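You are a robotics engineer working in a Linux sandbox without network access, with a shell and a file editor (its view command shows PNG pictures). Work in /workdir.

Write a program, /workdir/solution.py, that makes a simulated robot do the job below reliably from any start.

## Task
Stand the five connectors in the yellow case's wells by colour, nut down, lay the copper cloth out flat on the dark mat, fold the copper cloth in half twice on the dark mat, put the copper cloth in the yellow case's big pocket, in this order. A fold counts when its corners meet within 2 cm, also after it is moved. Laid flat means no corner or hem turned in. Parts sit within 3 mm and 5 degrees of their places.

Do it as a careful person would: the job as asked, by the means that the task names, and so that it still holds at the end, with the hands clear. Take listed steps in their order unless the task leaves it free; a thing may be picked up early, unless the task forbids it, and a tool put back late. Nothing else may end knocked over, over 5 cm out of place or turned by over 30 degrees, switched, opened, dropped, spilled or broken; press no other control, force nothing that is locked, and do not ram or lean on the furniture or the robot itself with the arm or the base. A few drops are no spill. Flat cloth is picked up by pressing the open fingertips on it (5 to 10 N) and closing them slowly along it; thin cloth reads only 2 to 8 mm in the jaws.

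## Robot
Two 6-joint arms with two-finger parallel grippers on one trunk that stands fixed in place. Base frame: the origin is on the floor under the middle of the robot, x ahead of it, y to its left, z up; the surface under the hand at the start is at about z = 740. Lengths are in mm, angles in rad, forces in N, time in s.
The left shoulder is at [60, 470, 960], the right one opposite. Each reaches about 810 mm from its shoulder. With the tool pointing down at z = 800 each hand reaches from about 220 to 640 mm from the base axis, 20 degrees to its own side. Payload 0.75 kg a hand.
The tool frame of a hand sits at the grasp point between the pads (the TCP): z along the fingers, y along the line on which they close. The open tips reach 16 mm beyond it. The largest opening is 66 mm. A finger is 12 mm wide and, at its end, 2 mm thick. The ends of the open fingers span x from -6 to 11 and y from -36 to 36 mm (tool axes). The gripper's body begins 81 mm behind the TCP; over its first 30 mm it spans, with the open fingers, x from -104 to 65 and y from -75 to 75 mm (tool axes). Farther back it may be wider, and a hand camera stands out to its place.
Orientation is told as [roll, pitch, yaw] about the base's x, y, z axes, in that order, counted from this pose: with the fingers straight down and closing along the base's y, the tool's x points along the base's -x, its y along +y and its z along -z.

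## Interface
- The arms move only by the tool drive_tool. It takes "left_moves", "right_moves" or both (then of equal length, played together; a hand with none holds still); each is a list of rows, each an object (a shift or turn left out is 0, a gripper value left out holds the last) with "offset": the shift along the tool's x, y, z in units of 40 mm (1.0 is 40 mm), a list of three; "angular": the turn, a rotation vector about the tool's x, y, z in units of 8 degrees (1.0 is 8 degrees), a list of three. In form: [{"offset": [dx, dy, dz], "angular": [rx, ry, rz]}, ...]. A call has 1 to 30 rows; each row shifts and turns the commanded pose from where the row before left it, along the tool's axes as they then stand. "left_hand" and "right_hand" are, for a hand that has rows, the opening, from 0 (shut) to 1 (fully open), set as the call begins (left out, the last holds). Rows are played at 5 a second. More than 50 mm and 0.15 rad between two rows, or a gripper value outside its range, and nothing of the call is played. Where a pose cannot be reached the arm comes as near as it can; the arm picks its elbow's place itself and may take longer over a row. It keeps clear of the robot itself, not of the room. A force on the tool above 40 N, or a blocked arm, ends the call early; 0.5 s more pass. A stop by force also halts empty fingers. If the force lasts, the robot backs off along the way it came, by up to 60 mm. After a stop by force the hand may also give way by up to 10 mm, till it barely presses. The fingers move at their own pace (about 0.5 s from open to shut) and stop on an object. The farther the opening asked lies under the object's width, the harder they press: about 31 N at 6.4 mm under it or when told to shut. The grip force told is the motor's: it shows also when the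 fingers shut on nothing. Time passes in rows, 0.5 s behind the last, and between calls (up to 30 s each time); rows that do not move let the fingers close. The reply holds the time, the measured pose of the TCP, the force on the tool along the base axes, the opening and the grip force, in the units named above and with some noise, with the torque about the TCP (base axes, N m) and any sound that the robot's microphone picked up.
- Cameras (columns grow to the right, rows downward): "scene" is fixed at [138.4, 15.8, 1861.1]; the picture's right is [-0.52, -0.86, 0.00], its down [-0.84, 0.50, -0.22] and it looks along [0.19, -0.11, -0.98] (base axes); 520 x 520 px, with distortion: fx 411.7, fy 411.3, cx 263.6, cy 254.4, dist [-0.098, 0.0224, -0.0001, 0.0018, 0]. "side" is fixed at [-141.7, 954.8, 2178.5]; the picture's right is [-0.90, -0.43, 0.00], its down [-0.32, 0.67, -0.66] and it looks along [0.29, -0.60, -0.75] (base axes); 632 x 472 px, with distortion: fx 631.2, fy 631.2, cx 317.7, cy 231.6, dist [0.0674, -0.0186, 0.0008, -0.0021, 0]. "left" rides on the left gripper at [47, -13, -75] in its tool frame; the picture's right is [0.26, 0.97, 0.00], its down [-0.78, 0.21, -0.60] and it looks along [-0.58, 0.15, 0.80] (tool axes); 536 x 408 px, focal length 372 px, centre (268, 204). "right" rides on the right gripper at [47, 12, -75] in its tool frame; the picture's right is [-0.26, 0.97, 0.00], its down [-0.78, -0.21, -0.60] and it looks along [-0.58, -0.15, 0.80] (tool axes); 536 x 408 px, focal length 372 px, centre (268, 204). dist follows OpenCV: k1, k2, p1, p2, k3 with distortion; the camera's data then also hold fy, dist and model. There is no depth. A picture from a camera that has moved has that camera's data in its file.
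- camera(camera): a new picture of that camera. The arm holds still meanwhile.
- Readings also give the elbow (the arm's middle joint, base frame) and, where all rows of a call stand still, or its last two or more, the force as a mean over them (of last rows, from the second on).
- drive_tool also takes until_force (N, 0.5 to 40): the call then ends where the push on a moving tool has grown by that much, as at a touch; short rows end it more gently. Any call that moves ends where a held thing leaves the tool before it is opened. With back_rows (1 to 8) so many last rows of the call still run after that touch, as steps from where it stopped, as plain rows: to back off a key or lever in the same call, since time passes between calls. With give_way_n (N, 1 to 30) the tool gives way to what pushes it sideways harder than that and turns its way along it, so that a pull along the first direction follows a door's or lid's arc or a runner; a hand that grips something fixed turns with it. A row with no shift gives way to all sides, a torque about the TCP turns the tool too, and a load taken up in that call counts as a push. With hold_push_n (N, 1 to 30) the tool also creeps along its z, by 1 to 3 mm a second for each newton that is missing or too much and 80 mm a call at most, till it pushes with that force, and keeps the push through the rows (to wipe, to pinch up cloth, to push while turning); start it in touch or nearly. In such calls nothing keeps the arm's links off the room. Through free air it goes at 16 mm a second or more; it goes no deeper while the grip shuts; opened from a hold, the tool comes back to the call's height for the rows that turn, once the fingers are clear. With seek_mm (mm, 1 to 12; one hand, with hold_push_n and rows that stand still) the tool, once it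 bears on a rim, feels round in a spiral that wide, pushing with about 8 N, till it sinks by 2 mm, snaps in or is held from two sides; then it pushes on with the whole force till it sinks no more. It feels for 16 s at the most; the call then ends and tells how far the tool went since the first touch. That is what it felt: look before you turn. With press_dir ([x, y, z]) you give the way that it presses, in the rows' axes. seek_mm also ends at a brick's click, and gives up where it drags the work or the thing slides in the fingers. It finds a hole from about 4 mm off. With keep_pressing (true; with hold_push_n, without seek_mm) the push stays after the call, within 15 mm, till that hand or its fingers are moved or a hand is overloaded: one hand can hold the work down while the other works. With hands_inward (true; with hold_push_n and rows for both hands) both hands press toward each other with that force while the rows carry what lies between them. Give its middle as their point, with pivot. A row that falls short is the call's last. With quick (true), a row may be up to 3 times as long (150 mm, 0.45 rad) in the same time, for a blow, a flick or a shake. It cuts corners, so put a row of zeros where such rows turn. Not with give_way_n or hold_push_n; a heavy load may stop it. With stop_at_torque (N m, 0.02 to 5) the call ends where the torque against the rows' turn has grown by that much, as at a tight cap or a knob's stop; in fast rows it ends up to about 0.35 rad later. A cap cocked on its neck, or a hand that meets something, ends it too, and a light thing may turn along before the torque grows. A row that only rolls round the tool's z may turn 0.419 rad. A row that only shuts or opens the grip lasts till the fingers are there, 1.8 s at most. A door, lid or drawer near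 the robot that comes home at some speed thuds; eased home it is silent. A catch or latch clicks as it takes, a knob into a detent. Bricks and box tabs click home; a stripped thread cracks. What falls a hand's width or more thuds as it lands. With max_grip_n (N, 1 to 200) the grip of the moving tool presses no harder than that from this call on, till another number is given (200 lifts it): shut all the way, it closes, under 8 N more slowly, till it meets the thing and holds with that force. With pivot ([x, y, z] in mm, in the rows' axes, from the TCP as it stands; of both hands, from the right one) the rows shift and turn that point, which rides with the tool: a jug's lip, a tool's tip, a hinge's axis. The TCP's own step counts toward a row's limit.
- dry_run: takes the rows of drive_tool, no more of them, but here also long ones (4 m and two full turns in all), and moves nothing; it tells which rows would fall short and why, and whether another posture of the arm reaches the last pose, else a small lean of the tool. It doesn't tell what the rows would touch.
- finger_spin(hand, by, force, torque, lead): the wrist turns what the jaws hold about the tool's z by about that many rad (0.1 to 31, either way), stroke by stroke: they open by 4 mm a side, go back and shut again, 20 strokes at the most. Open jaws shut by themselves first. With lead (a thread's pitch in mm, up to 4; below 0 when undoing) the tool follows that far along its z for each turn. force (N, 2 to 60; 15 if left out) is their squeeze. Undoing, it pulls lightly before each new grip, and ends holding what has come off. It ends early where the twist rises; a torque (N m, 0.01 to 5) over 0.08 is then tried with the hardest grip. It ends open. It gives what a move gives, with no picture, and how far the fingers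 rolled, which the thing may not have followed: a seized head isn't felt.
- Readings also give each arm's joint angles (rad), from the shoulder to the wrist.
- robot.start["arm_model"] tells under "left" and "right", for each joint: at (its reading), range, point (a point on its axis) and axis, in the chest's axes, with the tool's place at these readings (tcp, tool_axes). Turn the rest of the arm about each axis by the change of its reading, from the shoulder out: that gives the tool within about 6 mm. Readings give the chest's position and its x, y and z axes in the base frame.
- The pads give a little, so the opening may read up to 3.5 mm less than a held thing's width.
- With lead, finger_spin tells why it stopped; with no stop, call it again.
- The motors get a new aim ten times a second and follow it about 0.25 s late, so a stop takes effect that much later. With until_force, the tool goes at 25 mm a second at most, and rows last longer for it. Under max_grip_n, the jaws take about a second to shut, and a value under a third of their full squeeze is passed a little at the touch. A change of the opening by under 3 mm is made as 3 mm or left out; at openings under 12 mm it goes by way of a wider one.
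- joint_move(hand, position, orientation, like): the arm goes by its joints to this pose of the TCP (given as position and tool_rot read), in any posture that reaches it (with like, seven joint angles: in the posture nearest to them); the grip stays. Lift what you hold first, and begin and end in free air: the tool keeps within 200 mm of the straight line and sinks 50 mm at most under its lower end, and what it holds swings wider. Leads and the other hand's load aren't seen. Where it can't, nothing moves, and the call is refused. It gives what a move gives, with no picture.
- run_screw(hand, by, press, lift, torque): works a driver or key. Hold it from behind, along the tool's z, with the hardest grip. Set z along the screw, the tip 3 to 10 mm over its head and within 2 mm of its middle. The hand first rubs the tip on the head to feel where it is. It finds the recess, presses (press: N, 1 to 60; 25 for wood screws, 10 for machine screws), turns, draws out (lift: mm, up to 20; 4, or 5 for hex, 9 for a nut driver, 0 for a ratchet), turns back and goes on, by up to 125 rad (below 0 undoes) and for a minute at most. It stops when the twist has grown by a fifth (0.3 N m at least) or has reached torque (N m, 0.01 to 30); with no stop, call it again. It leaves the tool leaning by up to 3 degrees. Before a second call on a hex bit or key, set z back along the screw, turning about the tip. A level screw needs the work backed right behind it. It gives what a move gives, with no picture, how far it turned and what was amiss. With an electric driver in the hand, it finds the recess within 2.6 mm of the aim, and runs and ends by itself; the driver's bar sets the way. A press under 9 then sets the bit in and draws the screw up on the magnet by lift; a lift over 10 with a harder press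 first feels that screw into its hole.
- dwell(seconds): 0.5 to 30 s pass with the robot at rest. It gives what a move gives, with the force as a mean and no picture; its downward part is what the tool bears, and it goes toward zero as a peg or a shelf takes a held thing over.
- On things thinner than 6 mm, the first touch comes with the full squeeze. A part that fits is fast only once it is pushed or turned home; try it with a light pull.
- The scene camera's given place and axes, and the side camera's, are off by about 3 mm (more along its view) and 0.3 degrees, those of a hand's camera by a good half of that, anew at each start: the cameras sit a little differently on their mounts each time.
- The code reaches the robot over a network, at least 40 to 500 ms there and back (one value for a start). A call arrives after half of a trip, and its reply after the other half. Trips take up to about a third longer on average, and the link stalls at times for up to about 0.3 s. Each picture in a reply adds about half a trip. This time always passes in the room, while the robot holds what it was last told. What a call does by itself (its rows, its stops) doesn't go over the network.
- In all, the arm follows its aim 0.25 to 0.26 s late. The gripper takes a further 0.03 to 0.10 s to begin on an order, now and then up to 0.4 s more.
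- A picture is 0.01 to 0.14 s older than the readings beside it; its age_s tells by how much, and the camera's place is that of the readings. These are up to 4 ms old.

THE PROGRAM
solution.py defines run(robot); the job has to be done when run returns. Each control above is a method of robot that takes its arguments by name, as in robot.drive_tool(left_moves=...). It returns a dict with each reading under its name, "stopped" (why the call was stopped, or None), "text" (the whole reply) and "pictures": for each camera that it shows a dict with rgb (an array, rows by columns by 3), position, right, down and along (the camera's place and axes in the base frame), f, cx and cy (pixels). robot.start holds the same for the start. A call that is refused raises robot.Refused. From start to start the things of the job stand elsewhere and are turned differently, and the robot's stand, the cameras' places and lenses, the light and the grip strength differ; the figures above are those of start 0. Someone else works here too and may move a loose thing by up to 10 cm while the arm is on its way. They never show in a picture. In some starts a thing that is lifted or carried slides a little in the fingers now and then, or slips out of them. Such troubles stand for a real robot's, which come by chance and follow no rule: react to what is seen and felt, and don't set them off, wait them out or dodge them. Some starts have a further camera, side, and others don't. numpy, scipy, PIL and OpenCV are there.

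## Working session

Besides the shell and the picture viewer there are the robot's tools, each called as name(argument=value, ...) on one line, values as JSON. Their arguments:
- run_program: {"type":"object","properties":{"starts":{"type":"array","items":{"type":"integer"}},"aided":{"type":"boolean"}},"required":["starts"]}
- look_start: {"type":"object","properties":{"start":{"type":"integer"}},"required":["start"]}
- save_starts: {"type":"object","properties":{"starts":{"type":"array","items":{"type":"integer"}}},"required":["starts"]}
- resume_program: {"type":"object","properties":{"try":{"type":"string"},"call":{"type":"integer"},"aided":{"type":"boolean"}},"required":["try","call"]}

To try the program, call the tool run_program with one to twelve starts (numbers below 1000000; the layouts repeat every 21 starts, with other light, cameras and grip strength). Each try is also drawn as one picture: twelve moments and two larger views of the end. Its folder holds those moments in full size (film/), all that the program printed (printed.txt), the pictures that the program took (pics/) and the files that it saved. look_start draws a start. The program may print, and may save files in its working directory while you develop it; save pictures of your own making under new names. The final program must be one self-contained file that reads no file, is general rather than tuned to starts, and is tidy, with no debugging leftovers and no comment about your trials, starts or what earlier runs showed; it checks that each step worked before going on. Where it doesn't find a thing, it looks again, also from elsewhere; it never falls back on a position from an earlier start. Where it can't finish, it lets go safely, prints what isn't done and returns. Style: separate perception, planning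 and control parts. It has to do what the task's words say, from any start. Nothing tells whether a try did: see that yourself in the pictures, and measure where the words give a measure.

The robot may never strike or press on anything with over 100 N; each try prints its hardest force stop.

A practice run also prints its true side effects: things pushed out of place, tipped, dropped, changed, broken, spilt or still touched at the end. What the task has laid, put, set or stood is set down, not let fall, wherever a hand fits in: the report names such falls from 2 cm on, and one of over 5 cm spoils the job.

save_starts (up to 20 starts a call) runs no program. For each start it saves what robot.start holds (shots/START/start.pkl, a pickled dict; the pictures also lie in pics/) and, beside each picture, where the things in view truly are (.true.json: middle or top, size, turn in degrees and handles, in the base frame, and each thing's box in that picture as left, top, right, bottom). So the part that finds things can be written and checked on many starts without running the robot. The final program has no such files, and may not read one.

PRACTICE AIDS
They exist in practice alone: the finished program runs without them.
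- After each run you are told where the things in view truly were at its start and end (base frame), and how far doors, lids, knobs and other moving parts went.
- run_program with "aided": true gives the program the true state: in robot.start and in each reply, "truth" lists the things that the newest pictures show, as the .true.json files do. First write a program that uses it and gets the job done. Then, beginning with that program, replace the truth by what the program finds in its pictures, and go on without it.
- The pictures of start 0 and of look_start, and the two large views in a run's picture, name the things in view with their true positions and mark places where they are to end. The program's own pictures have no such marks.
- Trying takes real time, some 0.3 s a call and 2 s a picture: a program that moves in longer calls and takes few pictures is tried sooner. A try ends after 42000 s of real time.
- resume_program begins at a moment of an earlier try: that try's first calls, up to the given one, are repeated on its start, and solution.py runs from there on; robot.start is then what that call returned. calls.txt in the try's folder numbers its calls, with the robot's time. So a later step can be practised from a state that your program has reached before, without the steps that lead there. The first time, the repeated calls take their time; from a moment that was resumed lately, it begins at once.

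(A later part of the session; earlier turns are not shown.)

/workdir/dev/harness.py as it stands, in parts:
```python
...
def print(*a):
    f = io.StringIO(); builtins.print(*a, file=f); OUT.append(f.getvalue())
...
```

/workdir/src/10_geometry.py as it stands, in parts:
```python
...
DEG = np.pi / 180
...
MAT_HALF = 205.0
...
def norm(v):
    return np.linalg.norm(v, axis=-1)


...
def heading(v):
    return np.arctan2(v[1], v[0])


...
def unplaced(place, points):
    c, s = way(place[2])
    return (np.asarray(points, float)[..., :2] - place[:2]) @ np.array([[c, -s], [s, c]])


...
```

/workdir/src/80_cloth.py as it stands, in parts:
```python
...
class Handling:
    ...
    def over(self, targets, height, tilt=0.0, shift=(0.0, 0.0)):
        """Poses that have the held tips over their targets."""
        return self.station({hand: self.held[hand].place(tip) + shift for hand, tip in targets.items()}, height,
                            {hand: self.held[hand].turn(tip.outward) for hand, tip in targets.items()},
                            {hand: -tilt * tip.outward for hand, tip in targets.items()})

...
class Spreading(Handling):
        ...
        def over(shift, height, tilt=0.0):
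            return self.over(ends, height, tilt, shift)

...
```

View /workdir/pics/a.png

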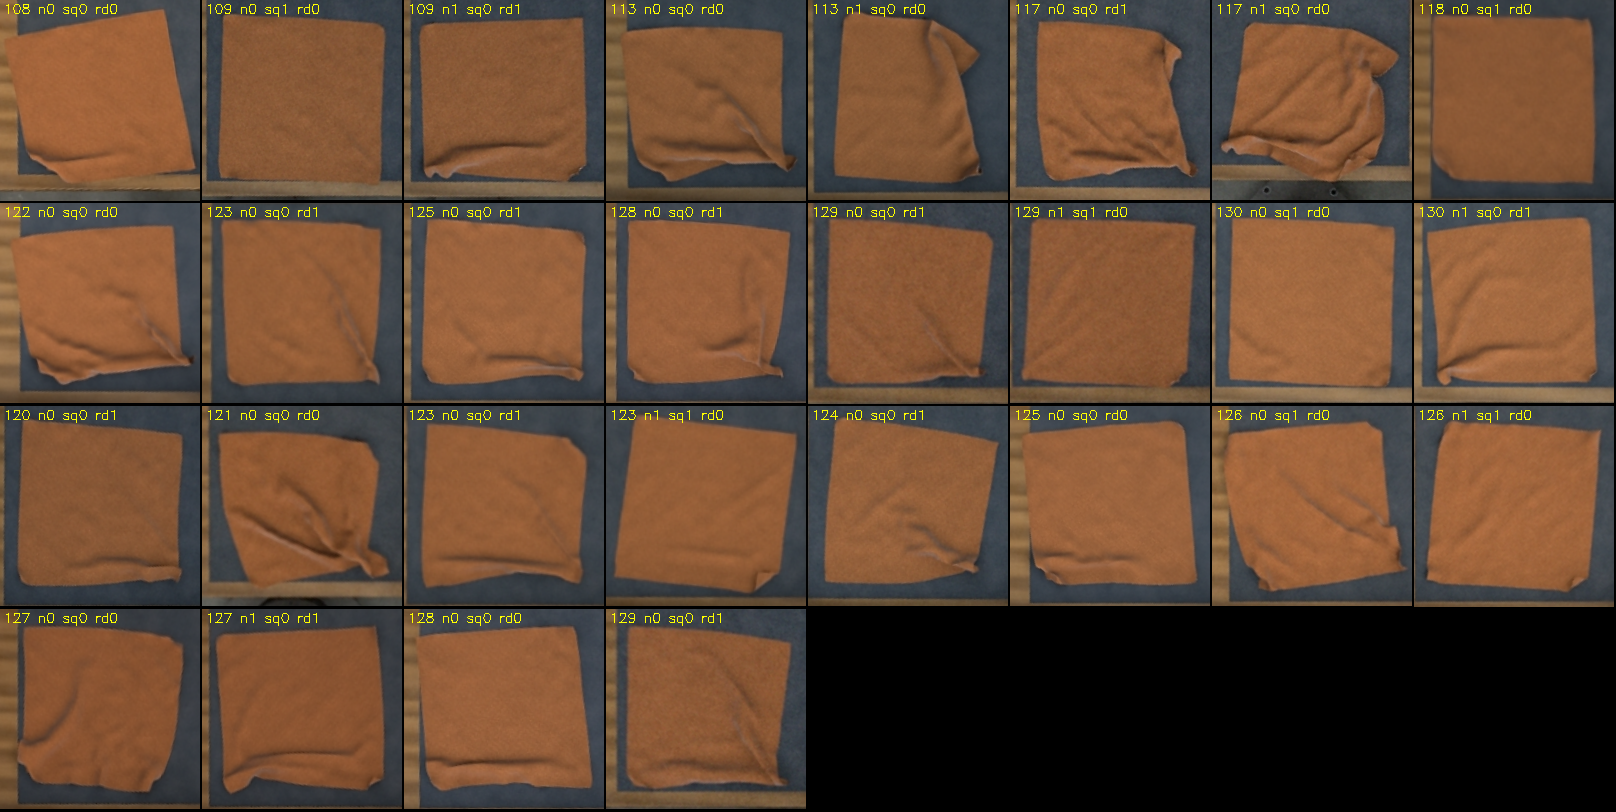

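```bash
cd /workdir/dev; cat > t77.py <<'E'
import sys,glob,re,json,numpy as np
exec(open('/workdir/src/10_geometry.py').read())
far=[];near=[]
for run in sorted(sum([glob.glob(f'/workdir/runs/{b}_*') for b in '060,061,062,063,064'.split(',')],[])):
    L=[l for l in open(run+'/log.txt') if 'text:' not in l]; mat=np.array([float(x) for x in re.findall(r'-?[\d.]+',[l for l in L if l.startswith('mat')][0])[:3]]); fresh=0
    for i,l in enumerate(L):
        if 'LAY_BY' in l: fresh=1
        if ' SHAPE ' in l and fresh:
            fresh=0; sh=float(re.findall(r'SHAPE ([\d.]+)',l)[0])
            if sh<.94: continue
            F=np.array(json.loads(re.findall(r'frame (\[\[.*?\]\])',L[i+1])[0]),float); sides=norm(np.roll(F,-1,0)-F)
            place=np.array([np.clip(432,mat[0]-32,mat[0]+25),mat[1]+19]); over=np.abs(unplaced(mat,F))-MAT_HALF
            ask=heading(F[1]+F[2]-F[0]-F[3])/DEG; off=F.mean(0)-place
            ok=over.max()<2 and abs(ask)<10 and norm(off)<35 and F[:,0].min()>250
            if sides.min()>304 and not ok: print(run[-12:],mat[:2].round(),'over',over.max(0).round(),'askew %.0f'%ask,'off',off.round(),'minx',F[:,0].min())
            if sides.min()>304: near.append([*off,F[:,0].min()-place[0]+160,F[:,1].max()-place[1]-160])
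            B=[float(x) for m in L[i+1:i+8] for x in re.findall(r'BLUNT (\S+)',m)][:4]
            if len(B)==4: far.append(B)
N=np.array(near); print(len(N),np.quantile(N,[.05,.5,.95],axis=0).round())
B=np.array(far); print(len(B),'far<5',(B[:,:2].max(1)<5).mean(),'far<7',(B[:,:2].max(1)<7).mean(),'far<9',(B[:,:2].max(1)<9).mean(),'near<9',(B[:,2:].max(1)<9).mean(),'near<12',(B[:,2:].max(1)<12).mean())
E
python3 t77.py; cd ../src; cat 70_seating.py
```

```text
/060_start87 [482. -79.] over [  2. -18.] askew -3 off [-9. -2.] minx 275.0
/060_start89 [427. -32.] over [-23. -27.] askew -2 off [-23. -11.] minx 245.0
061_start103 [433. -31.] over [-22. -36.] askew -2 off [-16. -16.] minx 250.0
/061_start98 [428. -84.] over [-26. -26.] askew -4 off [-14. -21.] minx 249.0
062_start117 [480. -35.] over [ 16. -23.] askew -6 off [-16. -15.] minx 259.0
062_start118 [425. -29.] over [-30.  -2.] askew 0 off [-12.  21.] minx 250.0
063_start123 [430.  18.] over [-25. -19.] askew 0 off [-17.   6.] minx 250.0
063_start130 [483. -33.] over [  3. -26.] askew -1 off [-3. -6.] minx 275.0
064_start120 [434. -35.] over [-16.   4.] askew 5 off [-15.  15.] minx 245.0
064_start123 [430.  18.] over [ -3. -19.] askew -8 off [-23. -18.] minx 228.0
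064_start126 [432. -31.] over [-12.  25.] askew 10 off [-13.  21.] minx 239.0
064_start126 [432. -31.] over [-19. -21.] askew -5 off [-15. -12.] minx 246.0
93 [[-16. -14. -26.  -6.]
 [ -6.   1. -11.   7.]
 [  2.  14.  -2.  24.]]
51 far<5 0.47058823529411764 far<7 0.7058823529411765 far<9 0.8235294117647058 near<9 0.37254901960784315 near<12 0.7254901960784313


class Seating:
    """Stands the connectors in their wells with the right hand."""

    HAND = "right"
    HOVER_Z = 872.0
    MOST_STEPS = 22
    # Places to look from: offset in the case's frame, yaw (degrees).
    LOOKOUTS = [((-215, 50), 0), ((-200, -130), 0), ((-110, -190), -20), ((-170, -30), -60),
                ((-170, -30), 60), ((-230, 110), 50), ((-210, -220), -40), ((-20, -170), 20),
                ((-90, 20), 0), ((-150, 170), 20), ((-160, 260), 70), ((-20, 190), 30),
                ((20, -40), 0), ((-130, -290), -60), ((-190, 170), 120), ((-190, -140), -120)]
    # The lean with which a lying connector is taken; turned upright, it leaves the hand leaning the other way.
    RIGHTING_LEAN = 47 * DEG

    def __init__(self, job):
        self.job, self.rig, self.arm = job, job.rig, job.rig.arms[self.HAND]
        self.loose = {}
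        self.seated = set()
        self.held = None

    def well(self, connector):
        return placed(self.job.case, WELLS[connector.name])

    def posts(self, but):
        """What stands in the way, as rows of [x, y, top, radius]."""
        walls = Outline.box(CASE_HALF, CASE_RIM_Z, 70, 0, 0).at(self.job.case).points
        step = at_height(placed(self.job.case, np.linspace(SQUARE[0], SQUARE[3], 50) * POCKET_HALF + POCKET_MIDDLE), RING_Z)
        posts = [[*point, 1.0] for point in np.vstack([walls, step])]
        for name, other in CONNECTORS.items():
            if other is not but and name in self.seated:
                posts += other.posts(frame(np.eye(3), at_height(self.well(other), WELL_FLOOR_Z)))
            elif other is not but and name in self.loose:
                posts += other.posts(self.loose[name][0])
        return np.array(posts)

    def glide(self, *poses, **options):
        if self.rig.glide({self.HAND: poses}, **options) not in (None, OUT_OF_REACH):
            raise Setback("the hand was stopped on its way")

    def go_over(self, goal, **options):
        """Takes the empty hand to a pose above everything on the table, rising first."""
        now = self.rig.pose(self.HAND)
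        self.glide(raised(now, max(0, min(goal[2], 900) - now[2])), goal, rest=1, **options)

    def note(self, view):
        """Takes from a picture where the connectors are that are not yet known to be seated."""
        for name in sorted(set(CONNECTORS) - self.seated):
            connector = CONNECTORS[name]
            if connector.in_well(view, self.well(connector)) is not None:
                self.seated.add(name)
                self.loose.pop(name, None)
                continue
            found = connector.find(view, self.job.mat, self.job.case)
            if found and found[1] > self.loose.get(name, (None, 0))[1]:
                self.loose[name] = found

    def look_round(self):
        """Looks from one place after another till all connectors are found."""
        self.loose = {}
        for offset, yaw in self.LOOKOUTS:
            self.go_over(self.arm.reaching(placed(self.job.case, offset), 970, yaw * DEG), pace=45, gaps={self.HAND: FULL_GAP})
            self.note(self.rig.look(self.HAND))
            if sum(share > 0.65 for _, share in self.loose.values()) + len(self.seated) == len(CONNECTORS):
                break

    def spot(self, connector):
        """Looks again at a loose connector. Gives its frame."""
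        found = connector.find(self.rig.look(self.HAND), self.job.mat, self.job.case)
        if not found or connector.upright(found[0]) != connector.upright(self.loose[connector.name][0]):
            raise Setback(f"the {connector.name} connector is not where it was")
        self.loose[connector.name] = found
        return found[0]

    def pick_up(self, connector, gap, plan):
        """Grips a loose connector in the pose that plan gives for its frame."""
        rig, hand = self.rig, self.HAND
        where = self.loose[connector.name][0]
        for _ in range(4):
            grip = plan(where)
            if grip is None:
                raise Setback(f"the {connector.name} connector is out of reach")
            self.go_over(backed(grip, self.HOVER_Z - grip[2]), pace=40, gaps={hand: FULL_GAP})
            before, where = where, self.spot(connector)
            if norm(connector.middle(where) - connector.middle(before)) < 6:
                break
        grip[:2] += (connector.middle(where) - connector.middle(before))[:2]
        clear = max(post[2] for post in connector.posts(where)) + TIP + 12 - grip[2]
        self.glide(backed(grip, clear + 10), pace=12, gaps={hand: gap}, heed=0.5)
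        rig.descend({hand: grip}, [clear], backed)
        before, where = where, self.spot(connector)
        if norm(connector.middle(where) - connector.middle(before)) > 6:
            raise Setback(f"the {connector.name} connector has been moved")
        grip[:2] += (connector.middle(where) - connector.middle(before))[:2]
        rig.descend({hand: grip}, np.linspace(clear, 0, 5)[1:], backed)
        rig.still([hand], 4, gaps={hand: 0}, max_grip_n=200)
        if connector.upright(where):
            where = frame(turn(grip[3] * UP), where[:3, 3])
        self.held = np.linalg.inv(rig.tool(hand)) @ where
        self.held[1, 3] -= connector.middle(self.held)[1]
        del self.loose[connector.name]
        self.check_hold(connector)

    def check_hold(self, connector):
        if self.rig.gap(self.HAND) < connector.radius:
            self.held = None
            raise Setback(f"the {connector.name} connector is not in the fingers")

    def lowest(self, connector, p):
        """The height of the held connector's lowest point when the hand has that pose."""
        where = frame_of(p) @ self.held
        return min(moved(where, [0 * UP, connector.length * UP])[:, 2]) - connector.radius * norm(where[:2, 2])

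    def carry(self, connector, goal):
        """Carries the connector, as low as it safely can, to over the goal."""
        rig, hand = self.rig, self.HAND
        now = rig.pose(hand)
        via, height = low_path(now[:2], goal[:2], self.posts(connector))
        if not connector.upright(rig.tool(hand) @ self.held):
            height = self.posts(connector)[:, 2].max() + 25
        start, end = (raised(p, height - self.lowest(connector, p)) for p in (now, goal))
        self.glide(raised(start, 6), pace=12)
        if rig.pose(hand)[2] < start[2] - 5:
            rig.settle({hand: raised(start, 6)})
        between = (start + end) / 2
        self.glide(np.r_[via, between[2:]], end, pace=20, rest=1)
        self.check_hold(connector)

    def let_go(self, gap):
        """Opens and draws the fingers back."""
        self.rig.still([self.HAND], 3, gaps={self.HAND: gap})
        self.held = None
        now = self.rig.pose(self.HAND)
        self.glide(backed(now, 55), raised(backed(now, 55), max(0, self.HOVER_Z - backed(now, 55)[2])), pace=25, rest=1)

    def set_down(self, connector, upright):
        """Puts the held connector on a free spot of the mat; if lying, across the arm's line, as it is best taken again."""
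        spot = at_height(placed(self.job.mat, (-35, -80)), MAT_Z)
        bearing = self.arm.bearing(spot)
        where = frame(np.eye(3), spot) if upright else connector.lying(spot, 0.0)
        poses = [p for p in holding_poses(self.arm, self.held, where, connector.side_height) if abs(p[3] - bearing) < 2.3]

        def dislike(p):
            nutward = -(frame_of(p) @ self.held)[:2, 2]
            return 0.2 * abs(p[3] - bearing) - min(self.arm.slack(p), 70) / 20 - 2 * nutward @ way(bearing - 1.2)

        goal = roomiest(self.arm, poses, 0.0, self.posts(connector), dislike)
        if goal is None:
            raise Setback("there is no place to set the connector down")
        self.carry(connector, goal)
        self.glide(raised(goal, 28), pace=12)
        self.rig.descend({self.HAND: goal}, [18, 9, 3, -2])
        self.loose[connector.name] = (self.rig.tool(self.HAND) @ self.held, 0.5)
        self.let_go(2 * connector.radius + 24)

    def stand_up(self, connector):
        """Stands a lying connector up, after laying it where the leaning hand has room."""
        gap, posts = 2 * connector.radius + 14, self.posts(connector)

        def leaning(where):
            return lying_grip(self.arm, connector, where, gap, posts, [self.RIGHTING_LEAN])

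        def steep(where):
            return lying_grip(self.arm, connector, where, gap, posts, np.arange(-0.3, 0.31, 0.1))

        where = self.loose[connector.name][0]
        middle = connector.middle(where)
        roomy = norm(posts[:, :2] - middle[:2]).min() > 125 and leaning(where) is not None
        self.pick_up(connector, gap, leaning if roomy else steep)
        self.set_down(connector, roomy)

    def over_well(self, connector, yaw):
        """The hand's pose, at that yaw, that has the nut upright at the mouth of the well."""
        poses = holding_poses(self.arm, self.held, frame(np.eye(3), at_height(self.well(connector), RING_Z)))
        return min(poses, key=lambda p: abs(p[3] - yaw))

    def aim(self, connector):
        """Looks at the held connector and at the wells."""
        self.check_hold(connector)
        view = self.rig.look(self.HAND)
        self.held = connector.held(view, self.held)
        case = case_near(view, self.job.case)
        if case is None:
            raise Setback("the wells are not where they were")
        self.job.case = case

    def depth(self):
        return RING_Z - (self.rig.tool(self.HAND) @ self.held)[2, 3]

    def line_up(self, connector, yaw):
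        """Brings the nut to just above the well's mouth. Gives the pose at the mouth."""
        rig, hand = self.rig, self.HAND
        for _ in range(3):
            rig.descend({hand: self.over_well(connector, yaw)}, [h for h in (50, 36, 26, 18) if h < 3 - self.depth()][-3:])
            self.aim(connector)
            mouth = self.over_well(connector, yaw)
            rig.descend({hand: mouth}, [12, 7, 3])
            if norm(rig.pose(hand)[:2] - mouth[:2]) < 1.5:
                break
            self.glide(raised(mouth, 30), pace=15, heed=0.0)
        return mouth

    def press_home(self):
        """Pushes down lightly till the nut sinks no more; at the rim it feels for the hole. Gives whether it is home."""
        depth, sought = self.depth(), False
        for _ in range(8):
            self.rig.still([self.HAND], 5, hold_push_n=5)
            before, depth = depth, self.depth()
            if depth - before < 1:
                if depth > 8 or sought:
                    break
                sought = True
                self.rig.still([self.HAND], 3, hold_push_n=6, seek_mm=4)
        return depth > 18

    def put_in(self, connector):
        """Carries the connector to its well, lowers it to the floor and lets go."""
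        rig, hand, gap = self.rig, self.HAND, 2 * connector.radius + 14
        now, posts = rig.pose(hand), self.posts(connector)
        seats = holding_poses(self.arm, self.held, frame(np.eye(3), at_height(self.well(connector), WELL_FLOOR_Z)))
        bearing = self.arm.bearing(self.well(connector))
        seat = roomiest(self.arm, [p for p in seats if abs(p[3] - bearing) < 1.8], gap, posts, lambda p: 2 * abs(p[3] - now[3]))
        if seat is None:
            raise Setback("the wells are out of reach")
        self.carry(connector, seat)
        for _ in range(3):
            mouth = self.line_up(connector, seat[3])
            rig.descend({hand: mouth}, [-3])
            if self.press_home():
                self.check_hold(connector)
                return self.let_go(gap)
            self.glide(raised(mouth, 42), pace=12)
        raise Setback(f"the {connector.name} connector does not go into its well")

    def seat(self, connector):
        gap, posts = 2 * connector.radius + 18, self.posts(connector)
        self.pick_up(connector, gap, lambda where: standing_grip(self.arm, connector, where[:3, 3], gap, posts))
        self.put_in(connector)
        self.rig.still([self.HAND], 1, gaps={self.HAND: FULL_GAP})
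        if connector.in_well(self.rig.look(self.HAND), self.well(connector)) is None:
            raise Setback(f"the {connector.name} connector is not to be seen in its well")
        self.seated.add(connector.name)

    def recover(self, connector):
        """Sets down what the hand still holds, and looks where everything is."""
        try:
            if self.held is not None:
                self.check_hold(connector)
                self.set_down(connector, connector.upright(self.rig.tool(self.HAND) @ self.held))
        except Setback:
            pass
        self.let_go(min(FULL_GAP, self.rig.gap(self.HAND) + 12))
        self.job.find_landmarks()
        self.look_round()

    def run(self):
        """Gives the names of the connectors that could not be seated."""
        failures = dict.fromkeys(CONNECTORS, 0)
        self.look_round()
        for _ in range(self.MOST_STEPS):
            waiting = [name for name in CONNECTORS if name in self.loose and failures[name] < 6]
            if not waiting:
                break
            connector = CONNECTORS[min(waiting, key=failures.get)]
            try:
                (self.seat if connector.upright(self.loose[connector.name][0]) else self.stand_up)(connector)
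            except Setback:
                failures[connector.name] += 1
                self.recover(connector)
        return sorted(set(CONNECTORS) - self.seated)
```

```bash
cd /workdir/src; cat 30_connectors.py; cd ../runs; for d in 055*; do tail -1 $d/printed.txt | cut -c1-100; done
```

```text
# ======================================================================================
# Perception: the connectors
# ======================================================================================

ANY = none_of()
NUT = [(0, 10), (18, 10)]


class Connector:
    """A connector's shape, in a frame with its origin under the nut and z along it.

    body and cap are stacks of circles (height, radius): the coloured part and the metal end.
    """

    # How far a fit may turn and shift it, in its own axes. Lying, its x points up.
    STANDING = np.array([1e-4, 1e-4, 1e-4, 10, 10, 1e-2])
    SEATED = np.array([0.01, 0.01, 1e-4, 0.7, 0.7, 10])
    HELD = np.array([1e-4, 1e-4, 1e-4, 0.1, 1.0, 1.0])
    SLIPPED = np.array([0.008, 0.015, 1e-4, 1.0, 1.0, 3])
    LYING = np.array([0.3, 0.06, 1e-4, 1.0, 10, 10])

    def __init__(self, name, body, cap, grip_height, side_height):
        self.name, self.label = name, COLOUR[name]
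        self.body, self.cap = np.array(body, float), cap
        self.grip_height, self.side_height = grip_height, side_height
        self.length = max(height for height, _ in body + cap)
        self.radius = self.body[:, 1].max()

    @staticmethod
    def upright(where):
        return where[2, 2] > 0.9

    def middle(self, where):
        return moved(where, self.side_height * UP)

    def lying(self, spot, angle):
        """Its frame when it lies with its middle over that spot of the floor."""
        axis = at_height(way(angle), 0.0)
        return frame(np.c_[UP, np.cross(axis, UP), axis], spot + self.radius * UP - self.side_height * axis)

    def posts(self, where):
        """The room it takes, as rows of [x, y, top, radius]."""
        if self.upright(where):
            return [[*moved(where, self.length * UP), self.radius]]
        return [[*moved(where, height * UP) + self.radius * UP, self.radius] for height in np.linspace(8, self.length - 8, 4)]

    @staticmethod
    def silhouette(view, where, circles, count):
        """Points round a stack as the camera sees it, their ways outward and along, and its hull."""
        ring = way(np.arange(40) * np.pi / 20).T
        points = np.vstack([at_height(ring * radius, height) for height, radius in circles])
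        pixels = view.project(moved(where, points)).astype(np.float32)
        hull = cv2.convexHull(pixels, returnPoints=False)[:, 0]
        closed = np.r_[hull, hull[0]]
        steps = np.diff(pixels[closed], axis=0)
        run = np.r_[0, np.cumsum(norm(steps))]
        stations = (np.arange(count) + 0.5) / count * run[-1]
        rim = np.stack([np.interp(stations, run, points[closed, k]) for k in range(3)], 1)
        normals = -left_of(unit(steps[np.searchsorted(run, stations) - 1]))
        to_own = view.frame[:3, :2].T @ where[:3, :3]
        return rim, normals @ to_own, left_of(normals) @ to_own, pixels[hull]

    def outline(self, view, where):
        """The edges that show in this view, in the connector's own frame."""
        if self.label == WHITE:
            stacks = [(self.body, 60, any_of(WHITE, SLATE), ANY)]
        else:
            stacks = [(self.body, 60, any_of(self.label), none_of(self.label))]
        stacks += [(self.cap, 40, none_of(self.label), ANY)] if self.cap else []
        stacks += [] if self.upright(where) else [(NUT, 40, none_of(self.label), none_of(self.label))]
        stacks.sort(key=lambda stack: norm(moved(where, np.mean(stack[0], 0)[0] * UP) - view.eye))
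        parts, nearer = [], []
        for circles, count, inside, outside in stacks:
            *edges, hull = self.silhouette(view, where, circles, count)
            pixels = view.project(moved(where, edges[0]))
            free = [all(cv2.pointPolygonTest(other, tuple(p), True) < -2 for other in nearer) for p in pixels]
            parts.append(Outline(*edges, inside, outside)[np.array(free)])
            nearer.append(hull)
        return sum(parts[1:], parts[0])

    def fit(self, view, where, spread, reaches=(5, 3)):
        """Fits the connector's frame to the picture. Gives it and the share of edges that agree."""
        pivot = frame(np.eye(3), self.side_height * UP)
        outline = self.outline(view, where)

        def place(x):
            return where @ pivot @ twist(x) @ np.linalg.inv(pivot)

        fit = fit_outline(view, lambda x: (outline.moved(place(x)), view.frame), np.zeros(6),
                          spread, reaches)
        if not fit or not self.filled(view, place(fit[0])):
            return where, 0.0
        where = place(fit[0])
        return where, self.outline(view, where).moved(where).agreeing(view).mean()

    def filled(self, view, where):
        """Whether the inside of its body's picture shows its colour."""
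        rim = self.silhouette(view, where, self.body, 24)[0]
        inner = rim.mean(0) + np.linspace(0.2, 0.85, 5)[:, None, None] * (rim - rim.mean(0))
        pixels = view.project(moved(where, inner))
        own = view.shows(pixels, any_of(self.label)).mean()
        fitting = view.shows(pixels, any_of(self.label, WHITE, SLATE, DARK)).mean()
        return own > (0.07 if self.cap else 0.35) and fitting > 0.75

    def held(self, view, expected):
        """Its frame in the tool's: the expected one, unless the picture shows that it has slipped."""
        before = view.tool @ expected
        kept, kept_share = self.fit(view, before, self.HELD)
        slides = np.arange(-12, 6.1, 0.5)[:, None] * UP
        best, best_share = before, 0.0
        for tilt in np.arange(-15, 16, 3) * DEG:
            pivot = frame(np.eye(3), (self.grip_height - 8) * UP)
            where = before @ pivot @ twist(np.r_[0, tilt, 0, 0, 0, 0]) @ np.linalg.inv(pivot)
            shares = self.outline(view, where).moved(where).shares(view, slides, 0.6)
            shares = shares - 0.004 * norm(slides) - 0.5 * abs(tilt)
            if shares.max() > best_share:
                best, best_share = frame(np.eye(3), slides[shares.argmax()]) @ where, shares.max()
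        where, share = self.fit(view, best, self.SLIPPED)
        if share < max(0.6, kept_share + 0.2):
            where = kept if kept_share > 0.5 else before
        return np.linalg.inv(view.tool) @ where

    def patches(self, view, case):
        """Pixels in the middle of patches of this colour and about this width, those off the case first."""
        closing = np.ones((7, 7) if self.label == WHITE else (3, 3))
        mask = cv2.morphologyEx((view.labels == self.label).astype(np.uint8), cv2.MORPH_CLOSE, closing)
        depth = cv2.distanceTransform(np.pad(mask, 1), cv2.DIST_L2, 5)[1:-1, 1:-1]
        rows, columns = np.nonzero((depth == ndimage.maximum_filter(depth, 15)) & (depth > 1.3))
        pixels = np.c_[columns, rows]
        places = view.on_plane(pixels, CASE_RIM_Z)
        widths = depth[rows, columns] * ((places - view.eye) @ view.frame[:3, 2]) / view.focal[0]
        least = 0.55 if self.label == WHITE else 0.12
        fitting = (widths > least * self.radius) & (widths < 1.8 * self.radius) & BENCH.holds(places)
        on_case, kept = (np.abs(unplaced(case, places)) < CASE_HALF).all(1), []
        for k in sorted(np.flatnonzero(fitting), key=lambda k: (on_case[k] and self.label == ORANGE, -widths[k])):
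            if all(norm(places[k] - places[other]) > 15 for other in kept):
                kept.append(k)
        return pixels[kept[:8]]

    def guesses(self, view, pixel, mat, case):
        """Frames in which it could stand or lie behind that pixel, each with its search's reach."""
        height = self.body[:, 0].mean() if self.label == GREEN else self.side_height
        for level in (TABLE_Z, RING_Z):
            for above in (height, self.radius):
                xy = view.on_plane(pixel, level + above)[:2]
                floor = support_z(xy, mat, case)
                if abs(floor - level) > 10 or norm(unplaced(case, xy) - (-110, 0)) > 420:
                    continue
                if above == height:
                    yield frame(np.eye(3), at_height(xy, floor)), 21
                    continue
                for angle in np.arange(0, 360, 12) * DEG:
                    yield self.lying(at_height(xy, floor), angle), 6 if self.cap else 12

    def find(self, view, mat, case):
        """Its frame, standing or lying about, and the share of its edges that show; or None."""
        found = []
        for pixel in self.patches(view, case):
            tried = {True: [], False: []}
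            for where, reach in self.guesses(view, pixel, mat, case):
                shift, share = self.outline(view, where).moved(where).best_shift(view, reach, 1.5)
                tried[self.upright(where)].append((share, frame(np.eye(3), shift) @ where))
            for upright, guesses in tried.items():
                for share, where in sorted(guesses, key=lambda guess: -guess[0])[:3]:
                    if share > 0.35:
                        found.append(self.fit(view, where, self.STANDING if upright else self.LYING))
        well = at_height(placed(case, WELLS[self.name]), RING_Z)
        found = [fit for fit in found if not (self.upright(fit[0]) and norm(fit[0][:3, 3] - well) < 30)]
        best = max(found, key=lambda fit: fit[1], default=(None, 0))
        return best if best[1] > 0.55 else None

    def in_well(self, view, well):
        """Its frame if it stands on the floor of the well at that place, else None."""
        where, share = self.fit(view, frame(np.eye(3), at_height(well, WELL_FLOOR_Z)), self.SEATED, (6, 4, 3))
        return where if share > 0.38 and abs(where[2, 3] - WELL_FLOOR_Z) < 4 else None


SLEEVE, PLUG_END = [(27.2, 10), (46, 10), (47, 9)], [(47, 8), (56.5, 8)]
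CONNECTORS = {c.name: c for c in (
    Connector("white", [(30, 16), (56.6, 16)], [], 50, 44),
    Connector("blue", SLEEVE, PLUG_END, 48, 37),
    Connector("orange", SLEEVE, PLUG_END, 48, 37),
    Connector("red", SLEEVE, PLUG_END, 48, 37),
    Connector("green", [(18.7, 8.5), (40, 8.4), (76, 6), (79, 5.2), (80, 4)], [], 48, 35))}
sw sb so ! sr sg so LEFT[] t372| 17 O D 39 S 45 ! 45 O D 47 ! 47 O D 51 S 51 L 100 B 99 B 100 A L 96
sw sb so sr sg LEFT[] t291| 24 O D 40 S 45 L ! 27 O D 24 ! 28 O D 52 S 48 L 34 O D 28 S 39 L 99 A L 
sw sb so sr sg LEFT[] t276| 19 O D 33 S 46 L 98 F1 50 (10) F2 ! 50 (13) F2 ! 49 (16) F2 26 (18) W 26
sw sb so sr sg LEFT[] t333| 21 O D 47 S 45 L 85 A L 85 A L 95 A L 98 B 98 B 100 A L 100 B 100 B 100 
sw sb so sr sg LEFT[] t295| 19 O D 38 S 44 L 99 A L 100 B 100 B 100 F1 53 (20) F2 32 (162) O D 45 S 
sw ! sb so sr sg uw ! uw ! LEFT['white'] t427| 20 O D 30 S 34 ! 41 O D 51 S 54 L 100 B 100 B 100 A L
sw sb ! so ! sr sg ! so LEFT[] t343| 23 O D 40 S 44 L 99 B 100 F1 50 (18) F2 ! 50 (19) F2 ! 50 (19) 
sw sb so sr sg LEFT[] t327| 21 O D 46 S 48 L 88 A L 99 F1 49 (8) F2 25 (25) W 26 (43) END1 t748
sw sb so sr sg ! LEFT[] t329| 22 O D 41 S 45 ! 46 O D 49 S 64 L 93 A L 94 B 98 F1 52 (13) F2 30 (95)
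sw sb so ! sr sg uo do uo ! uo ! uo ! uo ! uo ! LEFT['orange'] t592| 21 O D 37 S 40 L 97 A L 97 F1 5
sw sb so sr sg LEFT[] t318| 22 O D 33 S 43 L 49 O ! 49 O D 43 S 49 L 82 A L 98 B 99 B 97 A L 97 B 98
sw ! sb so sr sg uw ! LEFT[] t404| 19 O D 44 S 48 L 96 F1 53 (34) F2 ! 53 (34) F2 27 (49) W 28 (54) 
```

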